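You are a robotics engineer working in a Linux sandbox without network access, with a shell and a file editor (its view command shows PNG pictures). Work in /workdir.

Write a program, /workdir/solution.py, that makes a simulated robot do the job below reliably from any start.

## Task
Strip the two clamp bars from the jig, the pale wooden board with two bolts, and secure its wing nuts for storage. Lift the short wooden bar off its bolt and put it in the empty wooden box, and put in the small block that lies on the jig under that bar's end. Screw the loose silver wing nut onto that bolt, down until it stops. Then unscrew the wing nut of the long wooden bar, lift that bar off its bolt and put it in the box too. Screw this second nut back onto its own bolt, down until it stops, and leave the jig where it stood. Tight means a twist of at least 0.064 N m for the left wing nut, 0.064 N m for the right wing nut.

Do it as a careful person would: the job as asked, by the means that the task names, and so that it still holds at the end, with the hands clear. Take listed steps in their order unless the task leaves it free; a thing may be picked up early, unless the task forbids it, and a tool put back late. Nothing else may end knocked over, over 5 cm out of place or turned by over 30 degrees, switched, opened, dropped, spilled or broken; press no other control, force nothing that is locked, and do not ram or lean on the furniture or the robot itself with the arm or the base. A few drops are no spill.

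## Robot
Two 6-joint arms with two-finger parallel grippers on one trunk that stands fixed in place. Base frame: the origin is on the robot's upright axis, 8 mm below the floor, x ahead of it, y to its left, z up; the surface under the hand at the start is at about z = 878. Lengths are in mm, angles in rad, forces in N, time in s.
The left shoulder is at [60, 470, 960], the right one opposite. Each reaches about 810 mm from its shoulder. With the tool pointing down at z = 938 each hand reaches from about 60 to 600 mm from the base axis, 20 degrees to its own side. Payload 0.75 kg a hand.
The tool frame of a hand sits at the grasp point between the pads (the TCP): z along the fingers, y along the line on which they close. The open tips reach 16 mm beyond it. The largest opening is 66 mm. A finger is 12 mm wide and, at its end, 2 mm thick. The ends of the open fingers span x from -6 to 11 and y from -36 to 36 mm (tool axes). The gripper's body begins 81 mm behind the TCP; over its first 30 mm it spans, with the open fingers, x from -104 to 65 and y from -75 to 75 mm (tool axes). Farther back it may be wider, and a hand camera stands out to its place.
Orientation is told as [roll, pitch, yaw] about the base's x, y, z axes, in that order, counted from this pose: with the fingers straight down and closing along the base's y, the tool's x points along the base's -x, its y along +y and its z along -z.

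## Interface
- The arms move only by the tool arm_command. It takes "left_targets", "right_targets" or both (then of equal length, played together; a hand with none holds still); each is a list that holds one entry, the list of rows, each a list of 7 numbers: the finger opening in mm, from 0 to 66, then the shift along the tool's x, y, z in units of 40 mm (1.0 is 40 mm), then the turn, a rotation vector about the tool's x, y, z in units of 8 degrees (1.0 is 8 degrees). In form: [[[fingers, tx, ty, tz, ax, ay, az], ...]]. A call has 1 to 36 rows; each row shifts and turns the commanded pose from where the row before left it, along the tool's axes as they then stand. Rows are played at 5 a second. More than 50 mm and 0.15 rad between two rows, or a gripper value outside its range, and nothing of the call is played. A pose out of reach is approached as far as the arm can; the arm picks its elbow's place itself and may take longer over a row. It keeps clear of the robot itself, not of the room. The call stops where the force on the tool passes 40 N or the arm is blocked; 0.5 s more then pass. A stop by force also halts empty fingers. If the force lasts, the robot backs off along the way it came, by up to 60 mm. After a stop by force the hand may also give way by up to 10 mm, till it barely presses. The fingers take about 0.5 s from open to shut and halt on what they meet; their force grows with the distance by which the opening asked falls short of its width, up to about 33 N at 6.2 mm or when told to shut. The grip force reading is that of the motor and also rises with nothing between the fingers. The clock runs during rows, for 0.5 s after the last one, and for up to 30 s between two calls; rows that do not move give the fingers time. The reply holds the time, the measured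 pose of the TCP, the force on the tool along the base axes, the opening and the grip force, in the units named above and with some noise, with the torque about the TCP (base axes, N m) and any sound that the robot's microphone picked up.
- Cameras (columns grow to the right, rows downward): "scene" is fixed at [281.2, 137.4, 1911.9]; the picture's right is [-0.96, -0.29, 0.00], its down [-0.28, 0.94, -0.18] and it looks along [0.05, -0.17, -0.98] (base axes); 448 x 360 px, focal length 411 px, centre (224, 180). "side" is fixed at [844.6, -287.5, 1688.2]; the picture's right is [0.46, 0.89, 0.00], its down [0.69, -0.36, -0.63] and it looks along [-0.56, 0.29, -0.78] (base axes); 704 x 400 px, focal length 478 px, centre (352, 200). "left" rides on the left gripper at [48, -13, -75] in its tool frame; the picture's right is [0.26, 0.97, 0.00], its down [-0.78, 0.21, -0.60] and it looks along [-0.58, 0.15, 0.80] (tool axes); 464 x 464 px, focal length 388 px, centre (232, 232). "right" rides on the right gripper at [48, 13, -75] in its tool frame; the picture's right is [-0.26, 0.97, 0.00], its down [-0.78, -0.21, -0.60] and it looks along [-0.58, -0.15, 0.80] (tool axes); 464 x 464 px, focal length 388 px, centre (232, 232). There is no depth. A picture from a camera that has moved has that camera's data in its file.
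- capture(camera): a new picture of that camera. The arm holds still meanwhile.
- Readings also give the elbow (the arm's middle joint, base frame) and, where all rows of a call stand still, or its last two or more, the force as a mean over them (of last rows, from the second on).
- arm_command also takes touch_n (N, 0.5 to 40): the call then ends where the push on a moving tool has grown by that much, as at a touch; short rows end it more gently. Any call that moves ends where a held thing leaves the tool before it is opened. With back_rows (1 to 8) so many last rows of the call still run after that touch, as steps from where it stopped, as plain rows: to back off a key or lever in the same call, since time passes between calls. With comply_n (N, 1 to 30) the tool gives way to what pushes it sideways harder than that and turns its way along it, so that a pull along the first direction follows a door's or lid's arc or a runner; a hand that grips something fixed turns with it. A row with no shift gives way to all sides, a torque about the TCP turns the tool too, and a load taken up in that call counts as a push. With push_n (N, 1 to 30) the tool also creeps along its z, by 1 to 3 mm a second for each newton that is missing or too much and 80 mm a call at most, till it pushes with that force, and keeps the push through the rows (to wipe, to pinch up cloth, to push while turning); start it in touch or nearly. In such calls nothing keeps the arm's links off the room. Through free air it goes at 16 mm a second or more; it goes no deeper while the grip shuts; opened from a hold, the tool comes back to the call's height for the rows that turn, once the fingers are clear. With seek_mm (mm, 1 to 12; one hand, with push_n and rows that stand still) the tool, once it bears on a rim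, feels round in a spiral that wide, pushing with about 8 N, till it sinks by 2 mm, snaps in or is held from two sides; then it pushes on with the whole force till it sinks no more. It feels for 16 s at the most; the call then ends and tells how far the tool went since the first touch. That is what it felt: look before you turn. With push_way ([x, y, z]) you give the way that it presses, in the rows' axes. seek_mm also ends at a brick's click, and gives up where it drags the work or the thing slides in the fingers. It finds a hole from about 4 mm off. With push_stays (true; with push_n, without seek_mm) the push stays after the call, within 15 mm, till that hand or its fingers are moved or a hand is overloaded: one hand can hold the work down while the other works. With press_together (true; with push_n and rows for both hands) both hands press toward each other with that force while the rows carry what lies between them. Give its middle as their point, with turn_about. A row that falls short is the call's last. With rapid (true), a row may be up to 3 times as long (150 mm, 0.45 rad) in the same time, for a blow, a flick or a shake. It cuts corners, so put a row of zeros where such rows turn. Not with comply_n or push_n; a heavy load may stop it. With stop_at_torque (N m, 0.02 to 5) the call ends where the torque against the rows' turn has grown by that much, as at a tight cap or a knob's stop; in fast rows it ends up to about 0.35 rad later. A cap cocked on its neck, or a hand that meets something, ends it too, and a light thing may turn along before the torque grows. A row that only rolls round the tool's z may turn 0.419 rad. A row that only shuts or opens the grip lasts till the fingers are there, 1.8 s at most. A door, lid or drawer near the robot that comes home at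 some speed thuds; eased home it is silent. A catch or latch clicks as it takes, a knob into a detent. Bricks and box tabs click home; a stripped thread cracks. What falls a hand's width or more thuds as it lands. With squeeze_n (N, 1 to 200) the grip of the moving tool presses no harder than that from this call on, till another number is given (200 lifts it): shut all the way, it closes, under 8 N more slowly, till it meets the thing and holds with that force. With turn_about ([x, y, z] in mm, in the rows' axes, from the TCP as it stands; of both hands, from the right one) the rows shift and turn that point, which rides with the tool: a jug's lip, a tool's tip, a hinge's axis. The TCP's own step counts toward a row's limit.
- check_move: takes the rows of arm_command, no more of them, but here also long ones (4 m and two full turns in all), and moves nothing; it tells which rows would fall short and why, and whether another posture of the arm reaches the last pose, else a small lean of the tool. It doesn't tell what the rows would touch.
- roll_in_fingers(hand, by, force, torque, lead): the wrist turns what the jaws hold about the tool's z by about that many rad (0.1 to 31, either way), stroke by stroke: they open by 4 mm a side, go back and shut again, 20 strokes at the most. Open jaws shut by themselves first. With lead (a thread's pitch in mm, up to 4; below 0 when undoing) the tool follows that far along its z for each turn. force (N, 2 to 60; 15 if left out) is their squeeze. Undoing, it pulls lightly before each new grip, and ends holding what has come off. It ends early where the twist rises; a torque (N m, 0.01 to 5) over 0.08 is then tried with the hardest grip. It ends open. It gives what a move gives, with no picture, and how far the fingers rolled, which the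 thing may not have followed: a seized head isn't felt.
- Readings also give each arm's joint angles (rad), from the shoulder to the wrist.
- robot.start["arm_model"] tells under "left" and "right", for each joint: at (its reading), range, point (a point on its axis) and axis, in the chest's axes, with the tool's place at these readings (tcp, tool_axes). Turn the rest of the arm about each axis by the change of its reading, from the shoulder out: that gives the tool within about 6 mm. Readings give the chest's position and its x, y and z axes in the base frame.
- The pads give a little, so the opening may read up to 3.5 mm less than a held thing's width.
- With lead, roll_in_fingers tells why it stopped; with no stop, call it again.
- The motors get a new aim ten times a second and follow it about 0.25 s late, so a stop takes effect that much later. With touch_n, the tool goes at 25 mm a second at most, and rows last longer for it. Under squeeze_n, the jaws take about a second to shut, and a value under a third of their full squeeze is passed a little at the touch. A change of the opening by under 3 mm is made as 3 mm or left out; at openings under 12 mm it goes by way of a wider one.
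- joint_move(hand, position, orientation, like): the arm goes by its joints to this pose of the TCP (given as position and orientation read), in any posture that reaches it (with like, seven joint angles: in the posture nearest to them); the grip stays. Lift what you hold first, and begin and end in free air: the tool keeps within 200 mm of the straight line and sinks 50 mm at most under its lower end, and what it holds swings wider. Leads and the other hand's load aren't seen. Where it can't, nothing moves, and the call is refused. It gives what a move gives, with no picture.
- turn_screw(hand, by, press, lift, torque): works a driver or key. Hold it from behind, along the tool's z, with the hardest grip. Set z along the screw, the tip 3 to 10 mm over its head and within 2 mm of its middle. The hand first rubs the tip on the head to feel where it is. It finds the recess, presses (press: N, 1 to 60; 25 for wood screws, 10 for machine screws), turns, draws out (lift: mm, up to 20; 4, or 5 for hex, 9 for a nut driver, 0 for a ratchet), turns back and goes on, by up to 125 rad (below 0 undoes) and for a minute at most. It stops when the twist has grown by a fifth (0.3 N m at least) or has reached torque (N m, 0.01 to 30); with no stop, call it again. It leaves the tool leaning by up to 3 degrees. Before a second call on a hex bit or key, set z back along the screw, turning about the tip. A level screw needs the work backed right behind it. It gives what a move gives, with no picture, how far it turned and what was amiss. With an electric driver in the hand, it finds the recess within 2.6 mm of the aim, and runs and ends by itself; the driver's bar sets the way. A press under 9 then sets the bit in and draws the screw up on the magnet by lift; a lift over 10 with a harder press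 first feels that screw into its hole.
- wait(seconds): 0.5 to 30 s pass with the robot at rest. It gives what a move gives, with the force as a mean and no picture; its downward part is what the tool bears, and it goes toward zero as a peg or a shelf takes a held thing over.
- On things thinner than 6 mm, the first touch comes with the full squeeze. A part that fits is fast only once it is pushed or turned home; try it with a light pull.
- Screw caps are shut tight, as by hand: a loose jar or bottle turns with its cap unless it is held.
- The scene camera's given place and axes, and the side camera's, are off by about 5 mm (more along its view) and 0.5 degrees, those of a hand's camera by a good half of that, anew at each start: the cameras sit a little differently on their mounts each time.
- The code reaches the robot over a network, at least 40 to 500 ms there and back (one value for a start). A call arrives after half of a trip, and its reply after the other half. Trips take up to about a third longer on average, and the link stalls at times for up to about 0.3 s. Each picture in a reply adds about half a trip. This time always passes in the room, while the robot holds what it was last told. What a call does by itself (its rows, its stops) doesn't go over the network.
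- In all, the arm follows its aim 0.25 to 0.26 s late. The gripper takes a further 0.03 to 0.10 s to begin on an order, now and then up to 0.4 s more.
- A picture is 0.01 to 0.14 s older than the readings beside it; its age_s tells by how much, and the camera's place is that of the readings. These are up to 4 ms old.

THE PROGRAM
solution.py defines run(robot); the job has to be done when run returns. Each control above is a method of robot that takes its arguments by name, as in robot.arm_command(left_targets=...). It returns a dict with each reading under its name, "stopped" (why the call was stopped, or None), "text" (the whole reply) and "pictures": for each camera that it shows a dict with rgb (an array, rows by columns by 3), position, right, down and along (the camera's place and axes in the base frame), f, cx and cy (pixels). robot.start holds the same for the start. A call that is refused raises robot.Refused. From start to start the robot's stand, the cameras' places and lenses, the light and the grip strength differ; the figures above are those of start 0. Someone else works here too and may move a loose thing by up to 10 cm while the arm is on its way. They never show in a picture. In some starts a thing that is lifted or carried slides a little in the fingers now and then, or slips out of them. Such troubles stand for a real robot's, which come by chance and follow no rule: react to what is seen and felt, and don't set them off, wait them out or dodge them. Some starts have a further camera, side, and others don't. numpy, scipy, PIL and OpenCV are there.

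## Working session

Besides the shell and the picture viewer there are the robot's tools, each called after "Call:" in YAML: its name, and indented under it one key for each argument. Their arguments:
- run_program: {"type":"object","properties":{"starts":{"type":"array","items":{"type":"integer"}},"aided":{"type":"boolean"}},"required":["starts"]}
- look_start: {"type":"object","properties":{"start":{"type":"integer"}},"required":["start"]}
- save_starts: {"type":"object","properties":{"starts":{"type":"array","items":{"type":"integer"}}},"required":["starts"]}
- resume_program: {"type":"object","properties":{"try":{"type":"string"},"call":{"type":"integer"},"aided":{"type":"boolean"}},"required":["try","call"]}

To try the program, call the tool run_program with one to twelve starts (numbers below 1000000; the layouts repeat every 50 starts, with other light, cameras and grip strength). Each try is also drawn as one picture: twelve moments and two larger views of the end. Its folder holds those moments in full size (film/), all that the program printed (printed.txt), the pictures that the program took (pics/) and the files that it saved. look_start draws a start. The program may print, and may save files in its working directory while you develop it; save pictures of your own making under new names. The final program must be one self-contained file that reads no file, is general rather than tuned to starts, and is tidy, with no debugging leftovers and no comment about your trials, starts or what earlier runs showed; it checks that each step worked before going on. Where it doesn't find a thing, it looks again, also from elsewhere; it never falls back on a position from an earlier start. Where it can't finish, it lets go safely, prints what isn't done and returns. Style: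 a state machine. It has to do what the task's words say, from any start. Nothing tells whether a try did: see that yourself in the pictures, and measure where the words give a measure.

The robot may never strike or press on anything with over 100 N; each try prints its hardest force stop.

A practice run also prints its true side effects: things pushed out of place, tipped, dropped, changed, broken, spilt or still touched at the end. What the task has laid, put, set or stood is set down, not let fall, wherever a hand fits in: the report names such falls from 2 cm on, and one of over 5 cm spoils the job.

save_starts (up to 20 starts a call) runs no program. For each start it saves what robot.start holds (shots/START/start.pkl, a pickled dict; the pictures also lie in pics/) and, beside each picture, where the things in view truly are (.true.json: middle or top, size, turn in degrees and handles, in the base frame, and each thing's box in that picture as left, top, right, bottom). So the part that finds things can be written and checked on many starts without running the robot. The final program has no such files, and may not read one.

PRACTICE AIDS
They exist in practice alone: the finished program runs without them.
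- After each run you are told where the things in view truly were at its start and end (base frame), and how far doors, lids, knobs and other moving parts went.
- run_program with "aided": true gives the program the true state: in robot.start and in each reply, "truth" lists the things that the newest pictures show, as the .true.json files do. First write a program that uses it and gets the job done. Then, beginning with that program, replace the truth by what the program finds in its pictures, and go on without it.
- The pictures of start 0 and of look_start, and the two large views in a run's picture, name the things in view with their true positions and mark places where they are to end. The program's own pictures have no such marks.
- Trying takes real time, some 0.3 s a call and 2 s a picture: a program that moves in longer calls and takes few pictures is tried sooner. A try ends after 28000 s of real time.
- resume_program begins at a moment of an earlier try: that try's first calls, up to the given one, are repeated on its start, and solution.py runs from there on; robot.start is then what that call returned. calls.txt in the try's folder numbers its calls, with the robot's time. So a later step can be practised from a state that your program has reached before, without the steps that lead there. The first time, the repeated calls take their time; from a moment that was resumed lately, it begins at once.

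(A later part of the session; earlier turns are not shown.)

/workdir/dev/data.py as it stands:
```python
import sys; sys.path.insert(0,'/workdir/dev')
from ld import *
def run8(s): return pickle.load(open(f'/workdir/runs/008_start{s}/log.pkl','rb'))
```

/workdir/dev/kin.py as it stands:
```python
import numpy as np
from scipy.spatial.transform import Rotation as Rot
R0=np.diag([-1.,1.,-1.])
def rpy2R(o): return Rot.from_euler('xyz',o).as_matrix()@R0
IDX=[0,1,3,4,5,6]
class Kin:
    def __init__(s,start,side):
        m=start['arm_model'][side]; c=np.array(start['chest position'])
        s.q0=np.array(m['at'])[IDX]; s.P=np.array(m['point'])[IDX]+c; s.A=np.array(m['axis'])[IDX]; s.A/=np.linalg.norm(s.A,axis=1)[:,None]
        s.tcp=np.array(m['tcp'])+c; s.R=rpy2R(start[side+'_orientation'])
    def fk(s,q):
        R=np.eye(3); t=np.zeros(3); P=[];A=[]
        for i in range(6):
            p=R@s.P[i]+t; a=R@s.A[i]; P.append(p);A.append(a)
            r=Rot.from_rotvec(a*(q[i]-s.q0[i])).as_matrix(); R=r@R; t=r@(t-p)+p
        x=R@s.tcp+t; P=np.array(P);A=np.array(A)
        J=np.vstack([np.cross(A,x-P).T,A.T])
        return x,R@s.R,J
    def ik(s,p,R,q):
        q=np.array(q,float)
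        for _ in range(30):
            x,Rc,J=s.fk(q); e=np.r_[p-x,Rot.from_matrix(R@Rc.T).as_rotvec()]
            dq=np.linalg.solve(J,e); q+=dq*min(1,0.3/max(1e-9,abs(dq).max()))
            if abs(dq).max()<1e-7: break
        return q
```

```bash
cd /workdir; cat dev/hx.py dev/x0.py dev/x2.py
```

```text
# ---- dev helpers
import pickle, time, traceback
np.set_printoptions(suppress=True,linewidth=200,precision=2)
LOG=[]
TRUTH={}
class Spy:
    def __init__(s,r): s.r=r; s.start=r.start; s.Refused=r.Refused; s.n=0; s.t=0; s.note(r.start)
    def note(s,rep):
        s.t=rep.get('t',s.t)
        for t in rep.get('truth',[]):
            if 'centre' in t and (t['name']!='heel block' or t['size'][0]==36 or abs(t['centre'][0])<650): TRUTH[t['name']]=t
    def __getattr__(s,k):
        def f(**kw):
            rep=getattr(s.r,k)(**kw); s.n+=1; s.note(rep)
            ex=[l for l in rep['text'].split('\n') if not l.startswith(('left_','right_','chest','t:','left joints','right joints'))] if k!='capture' else []
            if ex: print('  !',s.n,s.t,ex)
            return rep
        return f
def tr(*names): return ' | '.join(f"{n[:7]} {TRUTH[n]['centre']} y{TRUTH[n]['yaw']:.0f} t{TRUTH[n]['tilt']} {TRUTH[n]['size'] if 'nut' in n else ''}" for n in names if n in TRUTH)
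def keep(P,tag,*items):
    LOG.append(dict(tag=tag,rgb=P.rgb.astype(np.uint8),f=P.focus,camera=P.camera,covered=P.covered,items=items,truth=dict(TRUTH)))
def dump(): pickle.dump(LOG,open('log.pkl','wb'))
def fs(F): return f'm{F.merit:.2f} s{F.support:.2f} v{F.seen:.2f} z{F.state.round(1)}'
IDS={(427, 135): 0, (412, 243): 1, (431, 151): 2, (339, 175): 3, (402, 142): 4, (404, 145): 5, (402, 138): 6, (462, 198): 7, (423, 152): 8, (423, 157): 9, (445, 187): 10, (378, 121): 11, (390, 153): 12, (388, 162): 13, (458, 142): 14, (549, 72): 15, (408, 75): 16, (388, 231): 17, (383, 88): 18, (391, 120): 19, (511, 206): 20, (380, 175): 21, (394, 172): 22, (508, 95): 23, (426, 149): 24, (376, 122): 25, (413, 98): 26, (363, 135): 27, (428, 218): 28, (389, 149): 29, (388, 236): 30, (382, 197): 31, (393, 133): 32, (397, 159): 33, (384, 176): 34, (491, 80): 35, (441, 151): 36, (382, 126): 37, (399, 91): 38, (369, 126): 39, (416, 184): 40, (387, 146): 41, (393, 211): 42, (385, 185): 43, (414, 138): 44, (395, 138): 45, (388, 232): 46, (379, 180): 47, (392, 112): 48, (407, 120): 49}
def layout(): 
    c=TRUTH['small parts jig']['centre']; return IDS[min(IDS,key=lambda k:abs(k[0]-c[0])+abs(k[1]-c[1]))]
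import builtins
_out=open('out.txt','w')
def print(*a): builtins.print(*a,file=_out,flush=True)
def setup(robot):
    A={k:Arm(robot,k) for k in('left','right')}
    P=Picture(robot.start['pictures']['scene'])
    J=sweep(P,[BOARD],grid(pose((0,0,870)),np.arange(250,700,12.),np.arange(-150,400,12.),np.arange(-.5,.51,.07),base=BOARD_ON_TABLE),(8,8,8),(.01,.01,.04),.08,3,keep=3)[0].pose
    TB=flat_pose(J[0,3],J[1,3],J[2,3]-16.8,heading(J)); J=TB@BOARD_ON_TABLE
    return A,J,TB
def park(a): a.move(a.upright(a.shoulder+(220,-a.mirror*110,150)))
def calib(a,J):
    for pt,d,roll in(((0,-60,0),330,0),((-10,-90,0),250,-a.mirror*0+.9)):
        a.move(a.view_pose(apply(J,pt),d,roll)); P=a.look(); ok=a.calibrate_mount(P); ok2=a.calibrate_joints(P,JIG_SHAPE,J); keep(P,'cal',(J,'jig'))
        print('cal',a.side,ok,ok2,np.degrees(a.errors[:6]),a.errors[6:],step_between(camera_mount(a.side),a.mount))
def seejig(a,J,tag='jig',P=None,others=()):
    P=P or a.look(); F=Fit(P,JIG_SHAPE,J,doubt_about(J,(3,3,1.5),(.005,.005,.02)),.06,others).search((5,3,2,1),600).polish(); keep(P,tag,(F.pose,'jig')); print(tag,fs(F)); return F.pose,P
def go(a,T,tag='',**kw):
    a.move(T); e=step_between(T,a.tool); n=a.robot.n; ok=a.settle(T,**kw); print('  go',tag,e[:3],'->',a.robot.n-n,step_between(T,a.tool)[:3],ok,'D',a.stretch(a.tool).round())
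def run(robot):
    try: main(Spy(robot))
    except Exception: print(traceback.format_exc())
    dump()
def seenut(a,J,side,h,hr,others=()):
    J,P=seejig(a,J,others=[(J@pose(BOLTS[side]+UP*h),NUT_SHAPE[:2])]+list(others)); LOG.pop()
    B=J@pose(BOLTS[side]); F=sweep(P,NUT_SHAPE,grid(B,[0],[0],np.arange(0,np.pi,.1),np.arange(h-hr,h+hr+.1,1.)),(.5,.5,1),(.004,.004,.06),.05,2,[(J,JIG_SHAPE[1:])],keep=2,spacing=3)[0]
    keep(P,'nut',(J,'jig'),(F.pose,'nut')); N=inverse(B)@F.pose; print('nut',fs(F),N[:3,3],round(np.degrees(heading(N))%180)); return J,N[2,3],heading(N)
def main(robot):
    A,J,TB=setup(robot); a=A['left']; park(A['right']); calib(a,J); s=layout(); J0=J
    mode,gap,tip={3:('fork',18,4),17:('fork',15,4),30:('fork',13,6),46:('tip',0,3),14:('fork',16,4),35:('fork',16,4)}[s]
    LB=flat_pose(-8.5,-32.3,0,np.radians(-36.2))
    def at(h,roll):
        T=a.upright(apply(J0,BOLTS['left']+UP*(h+tip+16)),roll,J0[:3,2]); return a.leaned(T,apply(J0,BOLTS['left']+UP*(h+10)),590)
    go(a,at(70,0),'above',sideways=2,lengthways=4); J,h,ph=seenut(a,J,'left',27,20); J0=J
    def st(tag):
        n=apply(inverse(J0),apply(a.tool,(0,0,16)))-BOLTS['left']; print(tag,robot.n,robot.t,'tips',n,'h',round(h,1),'q6',a.joints[5].round(2),'F',a.force,'tw',a.twist.round(2),'op',a.opening,tr('left wing nut','small parts jig'))
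    def align(sign):
        # roll at which the wings lie across (fork) or along (tip) the closing line
        T=at(h,0); w=(J@flat_pose(0,0,0,ph))[:3,0]@T[:3,:3]; ang=np.arctan2(w[1],w[0])
        r=wrap(ang-(np.pi/2 if mode=='tip' else 0),np.pi); q=a.joints_for(T@flat_pose(0,0,0,r))[5]
        k=(a.joints_for(T@flat_pose(0,0,0,.1))[5]-a.joints_for(T)[5])/.1
        if q*k*sign>-.4: r-=sign*np.pi if abs(q-k*sign*np.pi)<2.9 else 0
        print('align',r,q,k); return r
    def drive(sign,n,**kw):
        nonlocal h,J,ph
        r=align(sign); go(a,at(h,0)@flat_pose(0,0,0,r),'down',sideways=.7,lengthways=1.5); st('start')
        a.grip(44); first=True
        for i in range(n):
            if mode=='fork':
                play=.65 if first else .3; first=False
                rows=[[gap]+[0]*6]+a.roll_rows(sign*(np.pi+play),gap)+[[gap]+[0]*6,[40]+[0]*6]+a.roll_rows(-sign*(np.pi+.3),40); r+=sign*(play-.3)
                a.send(rows,squeeze_n=200)
            else:
                a.send([[0]+[0]*6]*2+a.roll_rows(sign*np.pi,0)+[[0]+[0]*6,[40]+[0]*6]+a.roll_rows(-sign*np.pi,40),squeeze_n=5)
            h-=sign*PITCH/2
            if i%4==3: st('stroke')
            n0=robot.n; a.settle(at(h,0)@flat_pose(0,0,0,r),1.2,2.5,2)
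        J,h2,ph=seenut(a,J,'left',h,4); print('pred',h,'seen',h2,'jig moved',step_between(J0,J)); h=h2
    drive(-1,12); drive(1,16); drive(1,12)
    drive(1,int((h-12-2.5)/PITCH*2))
    mode0=mode
    r=align(1); go(a,at(h,0)@flat_pose(0,0,0,r),'down',sideways=.7,lengthways=1.5); g=gap if mode=='fork' else 0
    for i in range(9):
        a.send([[g]+[0]*6]*2,squeeze_n=200 if mode=='fork' else 15); play=(.65 if i==0 else .3) if mode=='fork' else 0
        stop=a.send(a.roll_rows(np.pi+play,g,rate=.1),stop_at_torque=.12); st('tight')
        if stop: break
        a.send([[40]+[0]*6]+a.roll_rows(-(np.pi+(.3 if mode=='fork' else 0)),40))
    for i in range(4):
        a.send(a.roll_rows(.04,g)+[[g]+[0]*6]*3); st('more')
    a.grip(44); st('open'); J,h,ph=seenut(a,J,'left',12,3); a.move(a.tool@pose((0,0,-60)))
```

```bash
cd /workdir; ls runs/011_start3; cut -c1-260 runs/011_start3/out.txt
```

```text
calls.txt
film.png
log.pkl
out.txt
printed.txt
solution.py
cal left True True [-0.53  0.06 -0.12  2.2  -0.26 -1.54] [ 4.27 -4.47  2.57] [-3.99 -1.7  -0.98 -0.   -0.    0.  ]
cal left True True [-0.9  -0.12 -0.05  2.46 -0.16 -1.99] [ 4.66 -5.    2.08] [-3.93 -1.88 -0.83 -0.   -0.   -0.  ]
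  go above [ 0.77 -0.6   2.23] -> 0 [ 0.77 -0.6   2.23] True D 467.0
jig m0.13 s0.77 v0.23 z[ 0.1 -0.4 -0.  -0.2 -0.   0.1]
nut m0.43 s0.65 v1.00 z[-0.1  0.6 -1.2 -0.2 -0.1  0.1] [-0.22  0.21 27.76] 35
align 1.6022042548892372 1.5923027555796576 -0.9995804674356279
  go down [-0.02  0.   -2.15] -> 1 [ 0.07 -0.04 -0.93] True D 451.0
start 9 22.5 tips [ 0.01  0.03 30.82] h 27.8 q6 -1.55 F [-10.5  12.3  -1.8] tw -0.01 op 65.9 left wi [333.0, 140.0, 913.0] y-90 t5 [19.0, 26.0, 16.0] | small p [339.0, 175.0, 897.0] y-90 t5 
stroke 18 50.0 tips [-0.89  0.74 37.16] h 30.3 q6 -1.21 F [ 3.6 -5.8 -4.2] tw -0.09 op 40.3 left wi [333.0, 139.0, 916.0] y-110 t5 [19.0, 26.0, 16.0] | small p [338.0, 174.0, 897.0] y-90 t5 
stroke 28 77.8 tips [ 0.88 -1.08 37.21] h 32.8 q6 -1.2 F [-3.1  2.5  0.9] tw 0.05 op 40.3 left wi [330.0, 138.0, 919.0] y-100 t5 [19.0, 26.0, 16.0] | small p [336.0, 173.0, 897.0] y-90 t5 
stroke 38 105.5 tips [ 1.31 -0.56 39.63] h 35.4 q6 -1.19 F [ 6.4 -6.7 -0.1] tw -0.05 op 39.7 left wi [337.0, 135.0, 921.0] y-127 t5 [19.0, 26.0, 16.0] | small p [343.0, 170.0, 897.0] y-88 t5 
jig m0.13 s0.61 v0.30 z[ 1.3 -1.6 -0.6  0.1 -0.3  1.5]
nut m0.48 s0.74 v0.91 z[-0.  -0.  -0.2 -0.   0.  -0.6] [ 0.    0.02 34.18] 176
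pred 35.375504315674554 seen 34.1800651867693 jig moved [ 4.06 -4.86 -0.6  -0.   -0.    0.03]
align -0.8872959294312104 0.9389530621308442 -0.9995981855273373
  go down [-0.28  0.32 -5.35] -> 6 [-0.02 -0.29 -0.59] True D 452.0
start 46 118.4 tips [-0.05 -0.38 37.6 ] h 34.2 q6 0.94 F [ 10.4 -14.9   0.8] tw 0.03 op 39.7 left wi [337.0, 135.0, 921.0] y-123 t5 [19.0, 26.0, 16.0] | small p [343.0, 170.0, 897.0] y-88 t5 
stroke 54 144.5 tips [ 0.45 -1.61 37.78] h 31.6 q6 0.58 F [-0.2 -1.6 -3.7] tw 0.04 op 40.3 left wi [335.0, 137.0, 919.0] y63 t5 [19.0, 26.0, 16.0] | small p [340.0, 172.0, 897.0] y-89 t5 
stroke 61 169.2 tips [-0.6   0.16 33.68] h 29.1 q6 0.59 F [-2.4  5.2  0.4] tw -0.05 op 40.3 left wi [317.0, 102.0, 919.0] y-19 t5 [19.0, 26.0, 16.0] | small p [325.0, 137.0, 897.0] y-92 t5 
stroke 67 192.6 tips [ 1.81  1.53 30.21] h 26.6 q6 0.58 F [-3.   4.6  1. ] tw -0.03 op 40.3 left wi [318.0, 102.0, 919.0] y-20 t5 [19.0, 26.0, 16.0] | small p [325.0, 136.0, 897.0] y-92 t5 
stroke 75 218.2 tips [ 1.85 -1.43 31.01] h 24.0 q6 0.6 F [-4.3  8.2 -1.4] tw -0.04 op 40.3 left wi [324.0, 96.0, 919.0] y-30 t5 [19.0, 26.0, 16.0] | small p [331.0, 130.0, 897.0] y-92 t5 
jig m0.03 s0.33 v0.16 z[-2.3  0.3 -1.1  0.7  0.2 -2.5]
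nut m-0.09 s0.03 v0.94 z[-0.   0.1 -0.2 -0.  -0.  -0.4] [-0.06  0.01 23.86] 68
pred 24.020065186769283 seen 23.855894348387096 jig moved [-2.59 -4.41 -2.79  0.01 -0.   -0.02]
align -2.0908436581548497 -0.9962433163991733 -0.9995696255830477
  go down [-0.58 -0.84 -1.  ] -> 1 [-0.48 -0.15 -1.2 ] True D 450.0
start 79 225.0 tips [-0.63 -0.13 26.7 ] h 23.9 q6 2.14 F [-8.9  9.6 -2.3] tw 0.04 op 40.3 left wi [325.0, 95.0, 919.0] y-68 t5 [19.0, 26.0, 16.0] | small p [332.0, 129.0, 897.0] y-92 t5 
stroke 84 247.5 tips [ 1.01  0.72 27.25] h 21.3 q6 1.79 F [-2.2  3.4  0.9] tw -0.02 op 40.3 left wi [325.0, 95.0, 919.0] y-71 t5 [19.0, 26.0, 16.0] | small p [332.0, 129.0, 897.0] y-92 t5 
stroke 90 270.9 tips [ 0.04 -0.55 25.65] h 18.8 q6 1.78 F [-5.6  8.9 -0.1] tw -0.04 op 40.3 left wi [325.0, 95.0, 919.0] y-79 t5 [19.0, 26.0, 16.0] | small p [332.0, 129.0, 897.0] y-92 t5 
stroke 99 297.6 tips [ 0.45 -3.49 22.84] h 16.2 q6 1.78 F [-5.3  6.7 -0.6] tw 0.03 op 40.3 left wi [325.0, 95.0, 919.0] y-97 t5 [19.0, 26.0, 16.0] | small p [332.0, 129.0, 897.0] y-92 t5 
jig m0.07 s0.45 v0.24 z[ 0.2 -0.3 -0.3 -0.4  0.1 -0.4]
nut m-0.09 s0.03 v1.00 z[ 0.2 -0.  -0.  -0.   0.  -0. ] [-0.05  0.08 15.23] 132
pred 16.235894348387077 seen 15.226981695826566 jig moved [-1.94 -5.21 -3.27  0.    0.   -0.03]
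align -0.05769039872584858 0.11360663802254845 -0.999545385256364
  go down [-0.52 -0.6   0.5 ] -> 1 [ 0.11 -0.38 -0.5 ] True D 447.0
start 104 306.0 tips [ 0.08 -0.4  18.72] h 15.2 q6 0.11 F [ 1.2 -5.6  5.1] tw 0.02 op 40.3 left wi [325.0, 95.0, 919.0] y-97 t5 [19.0, 26.0, 16.0] | small p [332.0, 129.0, 897.0] y-92 t5 
  ! 106 310.4 ['left hand out of reach, approached as far as the arm can: row 10 (row 10: joint 6 at its end (1 is at the shoulder); short by 1.0 mm and 0.227 rad)']
jig m0.04 s0.36 v0.18 z[ 0.1 -0.2  0.1 -0.3  0.   0.2]
nut m-0.07 s0.05 v1.00 z[ 0.3 -0.3 -0.2  0.   0.   0.3] [ 0.11  0.15 18.37] 99
pred 14.591981695826567 seen 18.36998281227227 jig moved [-1.67 -5.85 -3.06  0.    0.   -0.03]
align -2.6252177710876348 -0.46087707765819763 -0.9995542556447745
  go down [-0.09  1.7  -3.97] -> 1 [ 0.4  -0.53  0.75] True D 451.0
tight 114 335.9 tips [-0.62 -0.99 23.76] h 18.4 q6 -1.1 F [-0.4  1.1 -5.1] tw -0.03 op 18.2 left wi [325.0, 95.0, 919.0] y-97 t5 [19.0, 26.0, 16.0] | small p [332.0, 129.0, 897.0] y-92 t5 
tight 117 349.0 tips [-0.68 -2.71 24.97] h 18.4 q6 -1.09 F [ 5.3 -6.4 -2.8] tw -0.05 op 18.2 left wi [325.0, 95.0, 919.0] y-97 t5 [19.0, 26.0, 16.0] | small p [332.0, 129.0, 897.0] y-92 t5 
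tight 120 363.3 tips [ 0.49 -2.89 24.79] h 18.4 q6 -1.09 F [  7.8 -11.7  -1.8] tw -0.0 op 18.2 left wi [325.0, 95.0, 919.0] y-97 t5 [19.0, 26.0, 16.0] | small p [332.0, 129.0, 897.0] y-92 t5 
tight 123 377.6 tips [-0.51 -1.5  24.55] h 18.4 q6 -1.09 F [ 3.7 -5.1 -3.3] tw 0.01 op 18.2 left wi [325.0, 95.0, 919.0] y-97 t5 [19.0, 26.0, 16.0] | small p [332.0, 129.0, 897.0] y-92 t5 
tight 126 391.1 tips [-0.8  -2.4  24.47] h 18.4 q6 -1.09 F [ 0.5 -1.5 -6.2] tw -0.05 op 18.2 left wi [325.0, 95.0, 919.0] y-97 t5 [19.0, 26.0, 16.0] | small p [332.0, 129.0, 897.0] y-92 t5 
tight 129 405.0 tips [-0.07 -2.23 24.62] h 18.4 q6 -1.09 F [ 4.2 -7.6 -3.7] tw -0.07 op 18.2 left wi [325.0, 95.0, 919.0] y-97 t5 [19.0, 26.0, 16.0] | small p [332.0, 129.0, 897.0] y-92 t5 
tight 132 416.9 tips [-0.81 -2.11 24.88] h 18.4 q6 -1.09 F [ 2.9 -3.2 -5.1] tw -0.03 op 18.2 left wi [325.0, 95.0, 919.0] y-97 t5 [19.0, 26.0, 16.0] | small p [332.0, 129.0, 897.0] y-92 t5 
tight 135 431.7 tips [-0.3  -2.25 24.85] h 18.4 q6 -1.08 F [ 5.  -7.2 -3.7] tw -0.07 op 18.2 left wi [325.0, 95.0, 919.0] y-97 t5 [19.0, 26.0, 16.0] | small p [332.0, 129.0, 897.0] y-92 t5 
tight 138 446.4 tips [-0.17 -2.2  24.81] h 18.4 q6 -1.08 F [ 4.1 -5.2 -4.1] tw 0.01 op 18.2 left wi [325.0, 95.0, 919.0] y-97 t5 [19.0, 26.0, 16.0] | small p [332.0, 129.0, 897.0] y-92 t5 
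more 140 450.6 tips [ 0.03 -2.24 24.82] h 18.4 q6 2.32 F [ 5.4 -5.3 -2. ] tw -0.08 op 18.2 left wi [325.0, 95.0, 919.0] y-97 t5 [19.0, 26.0, 16.0] | small p [332.0, 129.0, 897.0] y-92 t5 
more 141 452.1 tips [ 0.04 -2.24 24.82] h 18.4 q6 2.27 F [ 5.  -6.3 -3.4] tw 0.0 op 18.2 left wi [325.0, 95.0, 919.0] y-97 t5 [19.0, 26.0, 16.0] | small p [332.0, 129.0, 897.0] y-92 t5 
more 142 453.6 tips [ 0.04 -2.25 24.82] h 18.4 q6 2.24 F [ 1.4  0.1 -6.6] tw -0.0 op 18.2 left wi [325.0, 95.0, 919.0] y-97 t5 [19.0, 26.0, 16.0] | small p [332.0, 129.0, 897.0] y-92 t5 
more 143 455.1 tips [ 0.03 -2.21 24.81] h 18.4 q6 2.2 F [ 4.9 -5.2 -3.7] tw 0.0 op 18.2 left wi [325.0, 95.0, 919.0] y-97 t5 [19.0, 26.0, 16.0] | small p [332.0, 129.0, 897.0] y-92 t5 
open 144 456.5 tips [-0.06 -2.03 24.82] h 18.4 q6 2.19 F [ 1.1 -0.9 -6.4] tw -0.06 op 44.2 left wi [325.0, 95.0, 919.0] y-97 t5 [19.0, 26.0, 16.0] | small p [332.0, 129.0, 897.0] y-92 t5 
jig m0.02 s0.20 v0.28 z[-0.2 -0.1 -0.   0.1  0.  -0.1]
nut m-0.09 s0.03 v1.00 z[-0.1 -0.1 -0.   0.   0.   0.3] [ 0.09 -0.   13.  ] 139
```

```bash
cd /workdir; for s in 17 30 46 14 35; do echo "== $s"; grep -v '^cal\|^tight\|^more' runs/011_start$s/out.txt | sed 's/t5 \[[0-9., ]*\]//; s/small p//; s/left wi//' | cut -c1-200 | head -22; done
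```

```text
== 17
  go above [ 0.69 -0.6   1.87] -> 0 [ 0.69 -0.6   1.87] True D 467.0
jig m0.14 s0.80 v0.23 z[ 0.  -0.2 -0.1 -0.1  0.1  0.1]
nut m0.47 s0.74 v1.00 z[-0.3  0.6 -1.4 -0.1 -0.1  0.2] [-0.3   0.18 27.63] 35
align 1.6790265113808602 1.5109227098577573 -0.9994578142955524
  go down [-0.65  1.27 -2.01] -> 5 [-0.33  0.06 -0.39] True D 452.0
start 13 25.1 tips [-0.42  0.12 31.27] h 27.6 q6 -1.63 F [ 4.6 -2.   4.9] tw 0.0 op 66.1  [387.0, 196.0, 926.0] y-83  |  [388.0, 231.0, 910.0] y-83 t5 
  ! 15 28.9 ['stopped in row 7 (left hand): the held thing left the tool; the commanded pose is now the measured one']
  ! 17 34.8 ['stopped in row 4 (left hand): the held thing left the tool; the commanded pose is now the measured one']
stroke 20 48.4 tips [ 0.63 -0.3  33.25] h 30.2 q6 -1.27 F [ 3.9 -3.  -5.2] tw -0.09 op 40.3  [386.0, 196.0, 927.0] y49  |  [388.0, 231.0, 910.0] y-83 t5 
stroke 24 70.0 tips [ 0.96 -0.41 36.94] h 32.7 q6 -1.28 F [ 4.1 -3.5 -1. ] tw 0.04 op 40.3  [386.0, 193.0, 930.0] y92  |  [388.0, 228.0, 910.0] y-82 t5 
stroke 28 91.2 tips [ 0.81 -0.14 38.16] h 35.3 q6 -1.28 F [-1.3  1.4 -4.7] tw 0.05 op 39.5  [386.0, 195.0, 933.0] y103  |  [388.0, 230.0, 910.0] y-82 t5 
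jig m0.13 s0.61 v0.28 z[-0.1 -0.4 -0.2 -0.5 -0.   0.8]
nut m0.53 s0.79 v1.00 z[ 0.8  0.3  0.1 -0.2  0.  -3.3] [ 0.13  0.38 34.38] 40
pred 35.25483961523684 seen 34.38021010637897 jig moved [-0.05 -1.24 -0.3  -0.   -0.    0.02]
align -1.5678680235539781 1.6148989223933148 -0.9994766350846795
  go down [ 0.56 -0.09 -8.52] -> 1 [-0.24  0.28  1.34] True D 453.0
start 31 99.7 tips [-0.05  0.25 39.73] h 34.4 q6 1.61 F [ 12.  -12.3  -0.7] tw 0.01 op 39.5  [386.0, 195.0, 933.0] y103  |  [388.0, 230.0, 910.0] y-82 t5 
stroke 40 127.0 tips [ 0.67  1.19 36.  ] h 31.8 q6 1.26 F [-3.6  4.3  0.9] tw 0.04 op 40.3  [389.0, 198.0, 930.0] y101  |  [391.0, 233.0, 910.0] y-83 t5 
stroke 48 152.4 tips [ 0.77 -1.49 35.48] h 29.3 q6 1.25 F [-4.2  3.3  0.3] tw 0.08 op 40.3  [384.0, 192.0, 928.0] y107  |  [387.0, 227.0, 910.0] y-84 t5 
  ! 54 173.8 ['stopped in row 11 (left hand): the held thing left the tool; the commanded pose is now the measured one']
stroke 54 173.8 tips [ 1.6   0.04 32.89] h 26.8 q6 -2.15 F [-3.7  4.7 -2.8] tw 0.0 op 15.6  [392.0, 196.0, 925.0] y106  |  [404.0, 229.0, 910.0] y-101 t5 
stroke 63 206.3 tips [ 0.07  0.07 28.7 ] h 24.2 q6 1.26 F [ 6.2 -5.  -1.1] tw -0.04 op 39.9  [428.0, 198.0, 925.0] y61  |  [441.0, 230.0, 910.0] y-102 t5 
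== 30
  go above [-1.1  -0.99  1.98] -> 0 [-1.1  -0.99  1.98] True D 457.0
jig m0.14 s0.80 v0.23 z[ 0.2 -0.  -0.  -0.7  0.5  0.1]
nut m0.44 s0.79 v1.00 z[-0.   0.3  0.6 -0.2 -0.   0.3] [-0.1   0.1  26.58] 35
align 1.6599803277668217 1.5284232454039213 -0.9994703564578611
  go down [0.54 2.02 0.67] -> 4 [-0.35  0.02 -1.34] True D 438.0
start 12 25.2 tips [-0.39 -0.02 31.28] h 26.6 q6 -1.61 F [-9.1  8.3 -3.7] tw -0.05 op 66.0  [386.0, 201.0, 921.0] y-84  |  [388.0, 236.0, 905.0] y-84 t5 
  ! 14 29.8 ['stopped in row 10 (left hand): the held thing left the tool; the commanded pose is now the measured one']
stroke 20 54.0 tips [-1.22  1.25 34.31] h 29.1 q6 -1.26 F [-7.6  5.9  0.3] tw -0.0 op 40.3  [386.0, 203.0, 923.0] y-73  |  [388.0, 238.0, 905.0] y-83 t5 
stroke 30 81.9 tips [ 2.54 -0.82 39.11] h 31.7 q6 -1.26 F [-2.6  1.3 -4.2] tw -0.06 op 40.1  [389.0, 201.0, 926.0] y-73  |  [391.0, 236.0, 905.0] y-82 t5 
stroke 41 110.3 tips [-0.48  3.07 37.75] h 34.2 q6 -1.25 F [-2.   0.8 -5.1] tw 0.02 op 40.3  [415.0, 190.0, 928.0] y113  |  [413.0, 225.0, 905.0] y-76 t5 
jig m-0.01 s0.09 v0.29 z[-0.4  0.5  0.1 -0.2  0.2 -0.8]
nut m0.02 s0.12 v1.00 z[ 0.7  0.  -0.  -0.   0.   0.1] [-0.33  0.15 30.16] 155
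pred 34.202317395262185 seen 30.163359537862107 jig moved [-1.46  1.19  0.09  0.    0.   -0.02]
align -0.4127883089558968 0.4591254906343156 -0.9994805024205444
  go down [-0.49 -0.48 -6.12] -> 4 [-0.42  0.49  0.72] True D 441.0
start 48 120.8 tips [-0.28  0.5  36.91] h 30.2 q6 0.46 F [ 14.1 -11.    0.4] tw -0.06 op 40.3  [417.0, 191.0, 928.0] y113  |  [414.0, 226.0, 905.0] y-76 t5 
  ! 50 124.9 ['left hand out of reach, approached as far as the arm can: row 11 (row 11: joint 6 at its end (1 is at the shoulder); short by 2.0 mm and 0.262 rad)']
  ! 53 135.2 ['left hand out of reach, approached as far as the arm can: row 10 (row 10: joint 6 at its end (1 is at the shoulder); short by 1.0 mm and 0.262 rad)']
  ! 56 145.9 ['left hand out of reach, approached as far as the arm can: row 10 (row 10: joint 6 at its end (1 is at the shoulder); short by 1.0 mm and 0.262 rad)']
  ! 59 156.2 ['left hand out of reach, approached as far as the arm can: row 10 (row 10: joint 6 at its end (1 is at the shoulder); short by 2.0 mm and 0.262 rad)']
stroke 59 156.2 tips [-1.82  0.83 34.17] h 27.6 q6 -3.05 F [10.9 -8.8 -0.6] tw -0.2 op 13.2  [419.0, 196.0, 928.0] y113  |  [417.0, 231.0, 905.0] y-76 t5 
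  ! 62 166.7 ['left hand out of reach, approached as far as the arm can: row 10 (row 10: joint 6 at its end (1 is at the shoulder); short by 1.0 mm and 0.262 rad)']
== 46
  go above [-0.27 -2.04 -0.03] -> 1 [0.46 0.09 0.87] True D 481.0
jig m0.14 s0.72 v0.24 z[-1.7  0.7 -1.8  0.7  0.4 -1.3]
nut m0.35 s0.51 v1.00 z[-3.8 -0.7 -0.6 -0.  -0.2 -0.5] [-1.39 -1.37 12.39] 33
align 0.24858671874397875 -0.1999401663806788 -0.9994119084688258
  go down [-1.51  1.36  0.97] -> 1 [ 0.05  0.46 -0.93] True D 451.0
start 10 19.6 tips [ 0.09  0.38 14.46] h 12.4 q6 -0.2 F [ 1.9 -0.8  5.1] tw 0.02 op 66.0  [386.0, 197.0, 918.0] y-84  |  [388.0, 232.0, 902.0] y-84 t5 
  ! 12 24.1 ['stopped in row 6 (left hand): the held thing left the tool; the commanded pose is now the measured one']
  ! 14 30.9 ['stopped in row 7 (left hand): the held thing left the tool; the commanded pose is now the measured one']
  ! 16 37.8 ['stopped in row 7 (left hand): the held thing left the tool; the commanded pose is now the measured one']
  ! 18 44.9 ['stopped in row 7 (left hand): the held thing left the tool; the commanded pose is now the measured one']
stroke 18 44.9 tips [ 0.28 -0.26 17.39] h 14.9 q6 1.38 F [-2.2  1.3 -0.6] tw -0.03 op 15.6  [393.0, 201.0, 918.0] y-84  |  [395.0, 236.0, 902.0] y-84 t5 
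  ! 20 52.1 ['stopped in row 7 (left hand): the held thing left the tool; the commanded pose is now the measured one']
  ! 22 59.1 ['stopped in row 6 (left hand): the held thing left the tool; the commanded pose is now the measured one']
  ! 24 65.9 ['stopped in row 6 (left hand): the held thing left the tool; the commanded pose is now the measured one']
  ! 26 72.8 ['stopped in row 6 (left hand): the held thing left the tool; the commanded pose is now the measured one']
stroke 26 72.8 tips [-1.34  1.21 17.77] h 17.5 q6 1.28 F [-1.5  2.6  0.1] tw -0.01 op 16.1  [392.0, 203.0, 918.0] y-83  |  [394.0, 238.0, 902.0] y-83 t5 
  ! 28 79.1 ['stopped in row 6 (left hand): the held thing left the tool; the commanded pose is now the measured one']
  ! 30 85.9 ['stopped in row 6 (left hand): the held thing left the tool; the commanded pose is now the measured one']
  ! 32 92.9 ['stopped in row 7 (left hand): the held thing left the tool; the commanded pose is now the measured one']
  ! 34 100.0 ['stopped in row 7 (left hand): the held thing left the tool; the commanded pose is now the measured one']
stroke 34 100.0 tips [-0.77  0.03 21.26] h 20.0 q6 1.37 F [-2.3  2.1 -0.4] tw -0.03 op 16.6  [390.0, 199.0, 918.0] y-76  |  [387.0, 234.0, 902.0] y-76 t5 
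jig m-0.00 s0.10 v0.18 z[-0.9 -0.4  0.5 -0.3 -0.2 -0.6]
== 14
  go above [-1.09 -1.8  -1.44] -> 1 [ 0.73 -0.5  -1.64] True D 565.0
jig m0.14 s0.77 v0.23 z[ 0.1 -0.1  0.4 -0.1 -0.4  0.2]
nut m0.39 s0.64 v1.00 z[ 0.4 -0.8 -0.3  0.1  0.   0.2] [ 0.41 -0.23 27.7 ] 35
align 1.705950306745872 1.4608888624434258 -0.9997411556355473
  go down [-0.53  0.94  1.74] -> 5 [ 0.27 -0.46  0.95] True D 553.0
start 14 30.2 tips [ 0.41 -0.47 32.63] h 27.7 q6 -1.67 F [0.8 0.  3.8] tw 0.02 op 65.9  [452.0, 107.0, 926.0] y-91  |  [458.0, 142.0, 910.0] y-91 t5 
  ! 16 34.4 ['stopped in row 7 (left hand): the held thing left the tool; the commanded pose is now the measured one']
  ! 18 40.3 ['stopped in row 4 (left hand): the held thing left the tool; the commanded pose is now the measured one']
  ! 20 44.7 ['stopped in row 5 (left hand): the held thing left the tool; the commanded pose is now the measured one']
  ! 22 50.0 ['stopped in row 7 (left hand): the held thing left the tool; the commanded pose is now the measured one']
stroke 22 50.0 tips [ 0.81 -2.17 34.44] h 30.2 q6 0.75 F [ 1.  -1.8  0.4] tw -0.03 op 15.0  [452.0, 104.0, 927.0] y49  |  [459.0, 139.0, 910.0] y-91 t5 
stroke 32 82.6 tips [ 0.86  0.3  35.8 ] h 32.8 q6 -1.32 F [ 5.5 -5.1  2.1] tw -0.0 op 40.3  [456.0, 110.0, 929.0] y75  |  [457.0, 145.0, 910.0] y-82 t5 
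stroke 41 110.3 tips [ 0.36  1.64 38.91] h 35.3 q6 -1.32 F [-0.6  0.8  0.3] tw -0.03 op 40.3  [448.0, 106.0, 932.0] y79  |  [449.0, 141.0, 910.0] y-81 t5 
jig m0.01 s0.15 v0.29 z[-0.9 -0.5  0.7 -0.5  0.4  0.4]
nut m0.48 s0.69 v1.00 z[-1.1 -1.2 -1.  -0.  -0.2  0.3] [-0.26 -0.76 31.32] 24
pred 35.31985965875912 seen 31.318409927802463 jig moved [-2.92 -1.33  0.83 -0.    0.    0.01]
align -1.25113829490159 1.2758353484283536 -0.9997495778638044
  go down [-1.11  0.72 -4.47] -> 2 [ 0.27 -0.47 -0.14] True D 554.0
start 47 121.8 tips [ 0.27 -0.51 35.15] h 31.3 q6 1.27 F [ 0.2 -1.  -6. ] tw 0.02 op 40.3  [448.0, 106.0, 932.0] y79  |  [449.0, 141.0, 910.0] y-81 t5 
stroke 57 150.8 tips [-1.78  1.64 32.37] h 28.8 q6 0.91 F [ 10.8 -10.1  -0.3] tw 0.04 op 40.3  [460.0, 68.0, 931.0] y-176  |  [466.0, 103.0, 910.0] y-88 t5 
stroke 66 178.6 tips [ 0.55  0.65 33.34] h 26.2 q6 0.92 F [-1.   0.4 -3.5] tw 0.04 op 40.3  [461.0, 68.0, 931.0] y-176  |  [467.0, 103.0, 910.0] y-88 t5 
stroke 75 206.4 tips [-0.01 -0.43 27.79] h 23.7 q6 0.92 F [ 5.3 -3.9 -1.3] tw 0.01 op 40.2  [462.0, 66.0, 931.0] y-172  |  [468.0, 101.0, 910.0] y-88 t5 
== 35
  go above [-0.02 -2.32 -0.32] -> 1 [ 0.46 -1.5  -0.2 ] True D 590.0
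jig m0.13 s0.71 v0.23 z[-0.3 -0.   0.   0.4 -0.4  0.2]
nut m0.40 s0.63 v1.00 z[-0.6 -1.4  0.2  0.  -0.  -2.7] [ 0.27 -0.72 26.22] 36
align 1.8062464719317077 1.3562083283428263 -0.9997257849243679
  go down [0.71 0.71 0.01] -> 6 [-0.57 -0.84  1.31] False D 591.0
start 15 29.8 tips [ 0.03 -1.27 31.59] h 26.2 q6 -1.79 F [-12.   14.3  -3. ] tw -0.04 op 66.1  [481.0, 47.0, 923.0] y-97  |  [491.0, 80.0, 907.0] y-97 t5 
stroke 25 58.0 tips [ 0.19 -0.96 32.88] h 28.8 q6 -1.43 F [-18.6  20.5  -5.3] tw 0.0 op 39.8  [480.0, 45.0, 926.0] y-100  |  [490.0, 79.0, 907.0] y-96 t5 
stroke 30 80.5 tips [-3.49 -1.35 30.96] h 31.3 q6 -1.43 F [  8.7 -11.2   5.9] tw 0.0 op 40.3  [478.0, 46.0, 928.0] y-93  |  [488.0, 80.0, 907.0] y-96 t5 
  ! 35 92.2 ['stopped in row 11 (left hand): the held thing left the tool; the commanded pose is now the measured one']
stroke 41 112.1 tips [ 1.34 -1.21 40.78] h 33.8 q6 -1.43 F [ 7.5 -7.7  5.9] tw 0.0 op 40.0  [479.0, 44.0, 930.0] y-97  |  [488.0, 78.0, 907.0] y-94 t5 
jig m0.12 s0.57 v0.29 z[-0.3 -1.1 -1.  -0.5 -0.8  2.2]
nut m0.51 s0.67 v1.00 z[-0.   0.3  0.4 -0.   0.1 -0.5] [-0.07  0.11 33.28] 33
pred 33.844552757141294 seen 33.27927373836894 jig moved [-1.   -3.14 -1.58 -0.01 -0.    0.04]
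align -1.3139179594275259 1.3347297293550673 -0.9997271696747312
  ! 44 116.2 ['stops so far: 1, the hardest at 40 N', 'stopped in row 6 (left hand): the force on the tool passed its limit at 40 N (the readings are from after the stop); the commanded pose is now th
  ! 45 121.5 ['stops so far: 1, the hardest at 40 N']
  ! 46 122.7 ['stops so far: 1, the hardest at 40 N']
  ! 47 123.7 ['stops so far: 1, the hardest at 40 N']
  ! 48 124.8 ['stops so far: 1, the hardest at 40 N']
  ! 49 125.9 ['stops so far: 1, the hardest at 40 N']
  ! 50 127.0 ['stops so far: 1, the hardest at 40 N']
  go down [-2.49 -0.27 -3.64] -> 6 [-1.31  1.04 -1.22] False D 589.0
```

```bash
cd /workdir; grep -n "joint_move\|roll_in\|rapid" dev/*.py | cut -c1-250; cat dev/x1.py; cat dev/vw.py dev/eng.py
```

```text
def setup(robot):
    A={k:Arm(robot,k) for k in('left','right')}
    P=Picture(robot.start['pictures']['scene'])
    J=sweep(P,[BOARD],grid(pose((0,0,870)),np.arange(250,700,12.),np.arange(-150,400,12.),np.arange(-.5,.51,.07),base=BOARD_ON_TABLE),(8,8,8),(.01,.01,.04),.08,3,keep=3)[0].pose
    TB=flat_pose(J[0,3],J[1,3],J[2,3]-16.8,heading(J)); J=TB@BOARD_ON_TABLE
    return A,J,TB
def park(a): a.move(a.upright(a.shoulder+(220,-a.mirror*110,150)))
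def calib(a,J):
    for pt,d,roll in(((0,-60,0),330,0),((-10,-90,0),250,-a.mirror*0+.9)):
        a.move(a.view_pose(apply(J,pt),d,roll)); P=a.look(); ok=a.calibrate_mount(P); ok2=a.calibrate_joints(P,JIG_SHAPE,J); keep(P,'cal',(J,'jig'))
        print('cal',a.side,ok,ok2,np.degrees(a.errors[:6]),a.errors[6:],step_between(camera_mount(a.side),a.mount))
def seejig(a,J,tag='jig',P=None,others=()):
    P=P or a.look(); F=Fit(P,JIG_SHAPE,J,doubt_about(J,(3,3,1.5),(.005,.005,.02)),.06,others).search((5,3,2,1),600).polish(); keep(P,tag,(F.pose,'jig')); print(tag,fs(F)); return F.pose,P
def go(a,T,tag='',**kw):
    a.move(T); e=step_between(T,a.tool); n=a.robot.n; ok=a.settle(T,**kw); print('  go',tag,e[:3],'->',a.robot.n-n,step_between(T,a.tool)[:3],ok,'D',a.stretch(a.tool).round())
def main(robot):
    A,J,TB=setup(robot); R=A['right']; park(A['left']); calib(R,J)
    R.move(R.view_pose(apply(TB,(-107,-230,0)),230)); P=R.look(); t=time.time()
    c=sweep(P,NUT_SHAPE[:2]+[NUT_BORE],grid(TB,np.arange(-160,-40,1.5),np.arange(-340,-120,1.5),[0]),(1.5,1.5,1.5),(.005,.005,.01),.05,2,keep=4,spacing=2)
    print([fs(F) for F in c],time.time()-t)
    F=sweep(P,NUT_SHAPE+[NUT_BORE],grid(c[0].pose,[0],[0],np.arange(0,np.pi,.1)),(1,1,1.5),(.005,.005,.06),.05,2,keep=3,spacing=2)[0]; N=F.pose; keep(P,'nut',(N,'nut')); print('nut',fs(F),apply(inverse(TB),N[:3,3]),heading(N),time.time()-t)
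    G=[pose((0,0,19),turn(UP*y)@TOOL_DOWN) for y in(np.pi/2,-np.pi/2)]; G=min(G,key=lambda g:abs(R.roll_for(N@g)))
    go(R,pose((0,0,25))@N@G,'above',sideways=2,lengthways=4); P=R.look()
    F=Fit(P,NUT_SHAPE+[NUT_BORE],N,doubt_about(N,(3,3,1.5),(.01,.01,.1)),.05,spacing=3).search((5,3,2,1),600).polish(); N=F.pose; keep(P,'nut',(N,'nut')); print('nut',fs(F))
    go(R,N@G,'grasp'); R.grip(0,15); print('grip',R.opening,R.reply['right_grasp_force'],tr('right wing nut')); H=inverse(R.tool)@N
    R.move(pose((0,0,95))@R.tool); print('lifted',R.opening,tr('right wing nut'))
    def inhand(P,H):
        N=R.tool@H; F=Fit(P,NUT_SHAPE+[NUT_BORE],N,doubt_about(N,(.5,2,2),(.1,.04,.05)),.05,spacing=3).search((5,3,2,1),600).polish(); keep(P,'held',(F.pose,'nut')); H=inverse(R.tool)@F.pose; print('held',fs(F),H[:3,3],H[:3,2]); return H
    def over(h,roll=-2.8):
        T=R.upright(apply(J,BOLTS['right']+UP*(BOLT_HEIGHT+h)),roll,J[:3,2]); return R.leaned(T@pose(-H[:3,3]),T[:3,3],590)
    go(R,over(28),'over',sideways=2,lengthways=4); P=R.look(); H=inhand(P,H); J,_=seejig(R,J,P=P,others=[(R.tool@H,NUT_SHAPE)])
    go(R,over(12),'over',sideways=1,lengthways=3); P=R.look(); H=inhand(P,H); J,_=seejig(R,J,P=P,others=[(R.tool@H,NUT_SHAPE)])
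    def st(tag):
        n=apply(inverse(J),apply(R.tool,H[:3,3]))-BOLTS['right']; print(tag,robot.n,robot.t,'nut@',n,'lean',np.degrees(np.arccos(-R.tool[:3,2]@J[:3,2])).round(1),'F',R.force,'tw',R.twist.round(2),'op',R.opening,tr('right wing nut','small parts jig'))
    go(R,over(3),'near',sideways=.6,lengthways=1.5); st('near')
    R.send([[0]+[0]*6]*6,push_n=4); st('push')
    P=R.look(); H=inhand(P,H)
    for i in range(4):
        R.send(R.roll_rows(1.4,0,rate=.3),push_n=4); st('turn')
    P=R.look(); H=inhand(P,H)
    R.grip(40); st('open'); keep(R.look(),'open')
    R.move(R.tool@pose((0,0,-30)),66); st('up'); keep(R.look(),'up')
def run(robot):
    try: main(Spy(robot))
    except Exception: print(traceback.format_exc())
    dump()
from eng import *
def logs(run,s): return pickle.load(open(glob.glob(f'/workdir/runs/{run}_start{s}/log.pkl')[0],'rb'))
def topic(x):
    P=Picture(dict(rgb=x['rgb'],f=x['f'],cx=x['rgb'].shape[1]/2,cy=x['rgb'].shape[0]/2,right=[1,0,0],down=[0,1,0],along=[0,0,1],position=[0,0,0])); P.camera=x['camera']; P.covered=x['covered']; return P
SH=dict(jig=JIG_SHAPE,nut=NUT_SHAPE+[NUT_BORE],box=BOX_SHAPE,short=slab(SHORT_BAR_SIZE),long=slab(LONG_BAR_SIZE))
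if 'BLOCK_SHAPE' in globals(): SH['block']=BLOCK_SHAPE
if __name__=='__main__':
    ims=[]; cols=int(sys.argv[1]); sc=float(sys.argv[2])
    for a in sys.argv[3:]:
        run,s,sel=a.split(':'); L=logs(run,s)
        for i in (range(len(L)) if sel=='' else eval(f'list(np.r_[{sel.replace("~",":")}])')):
            x=L[i]; im=show(topic(x),[(T,SH[k]) for T,k in x['items']],text=f'{s}:{i%len(L)} {x["tag"]}'); ims.append(im[:464,:464])
    mont(ims,'/tmp/a.png',cols,sc)
import glob
for _f in ('a_geom','b_shape','c_see'): exec(open(f'/workdir/src/{_f}.py').read())
import sys,pickle,time; sys.path.insert(0,'/workdir/dev')
from data import *
from vis0 import truth,start
from kin import rpy2R,Kin,IDX
def nominal(side):
    s=1 if side=='right' else -1
    M=np.array([[-.2565*s,.9665,0],[-.7757,-.205*s,-.5968],[-.577,-.1535*s,.802]]).T
    U,_,V=np.linalg.svd(M); return pose([48,13.*s,-75],U@V)
_m,_cams=pickle.load(open('/workdir/dev/fingers.pkl','rb'))
def mount(s,side):
    c=_cams[f'{s}{side}']; return nudged(nominal(side),c)
def toolpose(st,side): return pose(st[side+'_position'],rpy2R(st[side+'_orientation']))
def fingers(w):
    out=[]
    for s in(-1,1):
        out.append(np.array([[x,s*(w/2+y),z] for x,y,z in [(-2.7,-1,17),(9,-1,17),(9,3.4,17),(-28,5.5,-55),(24,5.5,-55),(24,34,-55),(-28,34,-55)]]))
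        out.append(np.array([[x,s*(w/2+y),z] for x,y,z in [(14,10,-8),(28,4,-40),(30,40,-30),(0,40,-30)]]))
    return out
def handpic(p,s):
    side=p['cam']; T=toolpose(p['state'],side); P=Picture(p); P.camera=T@mount(s,side); P.tool=T; P.side=side; P.q=np.array(p['state'][side+'_joint angles'])[IDX]; P.s=s
    for f in fingers(p['state'][side+'_opening']): P.cover(apply(T,f))
    return P
def jigtruth(T):
    J=T['small parts jig']; d=np.array(T['kit box']['centre'])-J['centre']; yaw=np.arctan2(d[1],d[0])-np.arctan2(-330.06,23.41)
    R=Rot.from_euler('xyz',[0,np.radians(-4.6),yaw]).as_matrix()
    return pose(np.array(J['centre'])-R@[0,0,18.],R)
def armdoubt(P,obj,shift=6,ang=.04):
    piv=apply(P.tool,[0,0,-60]); D=np.zeros((6,6)); D[:3,:3]=np.eye(3)*shift
    for i,e in enumerate(np.eye(3)*ang): D[:3,3+i]=np.cross(e,obj[:3,3]-piv); D[3:,3+i]=e
    return D
def show(P,items,sc=1,gamma=.7,crop=None,text=None):
    im=(255*(P.rgb[...,::-1]/255.)**gamma).astype(np.uint8).copy(); 
    e=cv2.morphologyEx(P.covered,cv2.MORPH_GRADIENT,np.ones((2,2),np.uint8))>0; im[e]=(255,80,0)
    im=cv2.resize(im,None,fx=sc,fy=sc,interpolation=cv2.INTER_CUBIC)
    for it in items:
        T,solids=it[:2]; eye=apply(inverse(T),P.camera[:3,3]); o=Outline(solids,eye,4/sc*np.linalg.norm(eye)/P.focus)
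        for u in P.project(apply(T,o.points)):
            if abs(u).max()<2000: cv2.circle(im,tuple((((u+.5)*sc-.5)*16).astype(int)),12,it[2] if len(it)>2 else (0,255,0),-1,cv2.LINE_AA,4)
    if crop is not None:
        c,r=crop; u=(P.project(c)*sc).astype(int); r=int(r*sc); im=cv2.copyMakeBorder(im,r,r,r,r,0); u=np.clip(u,0,P.size*sc-1).astype(int); im=im[u[1]:u[1]+2*r,u[0]:u[0]+2*r].copy()
    if text: cv2.putText(im,text,(3,12),0,.45,(0,255,255),1)
    return im
```

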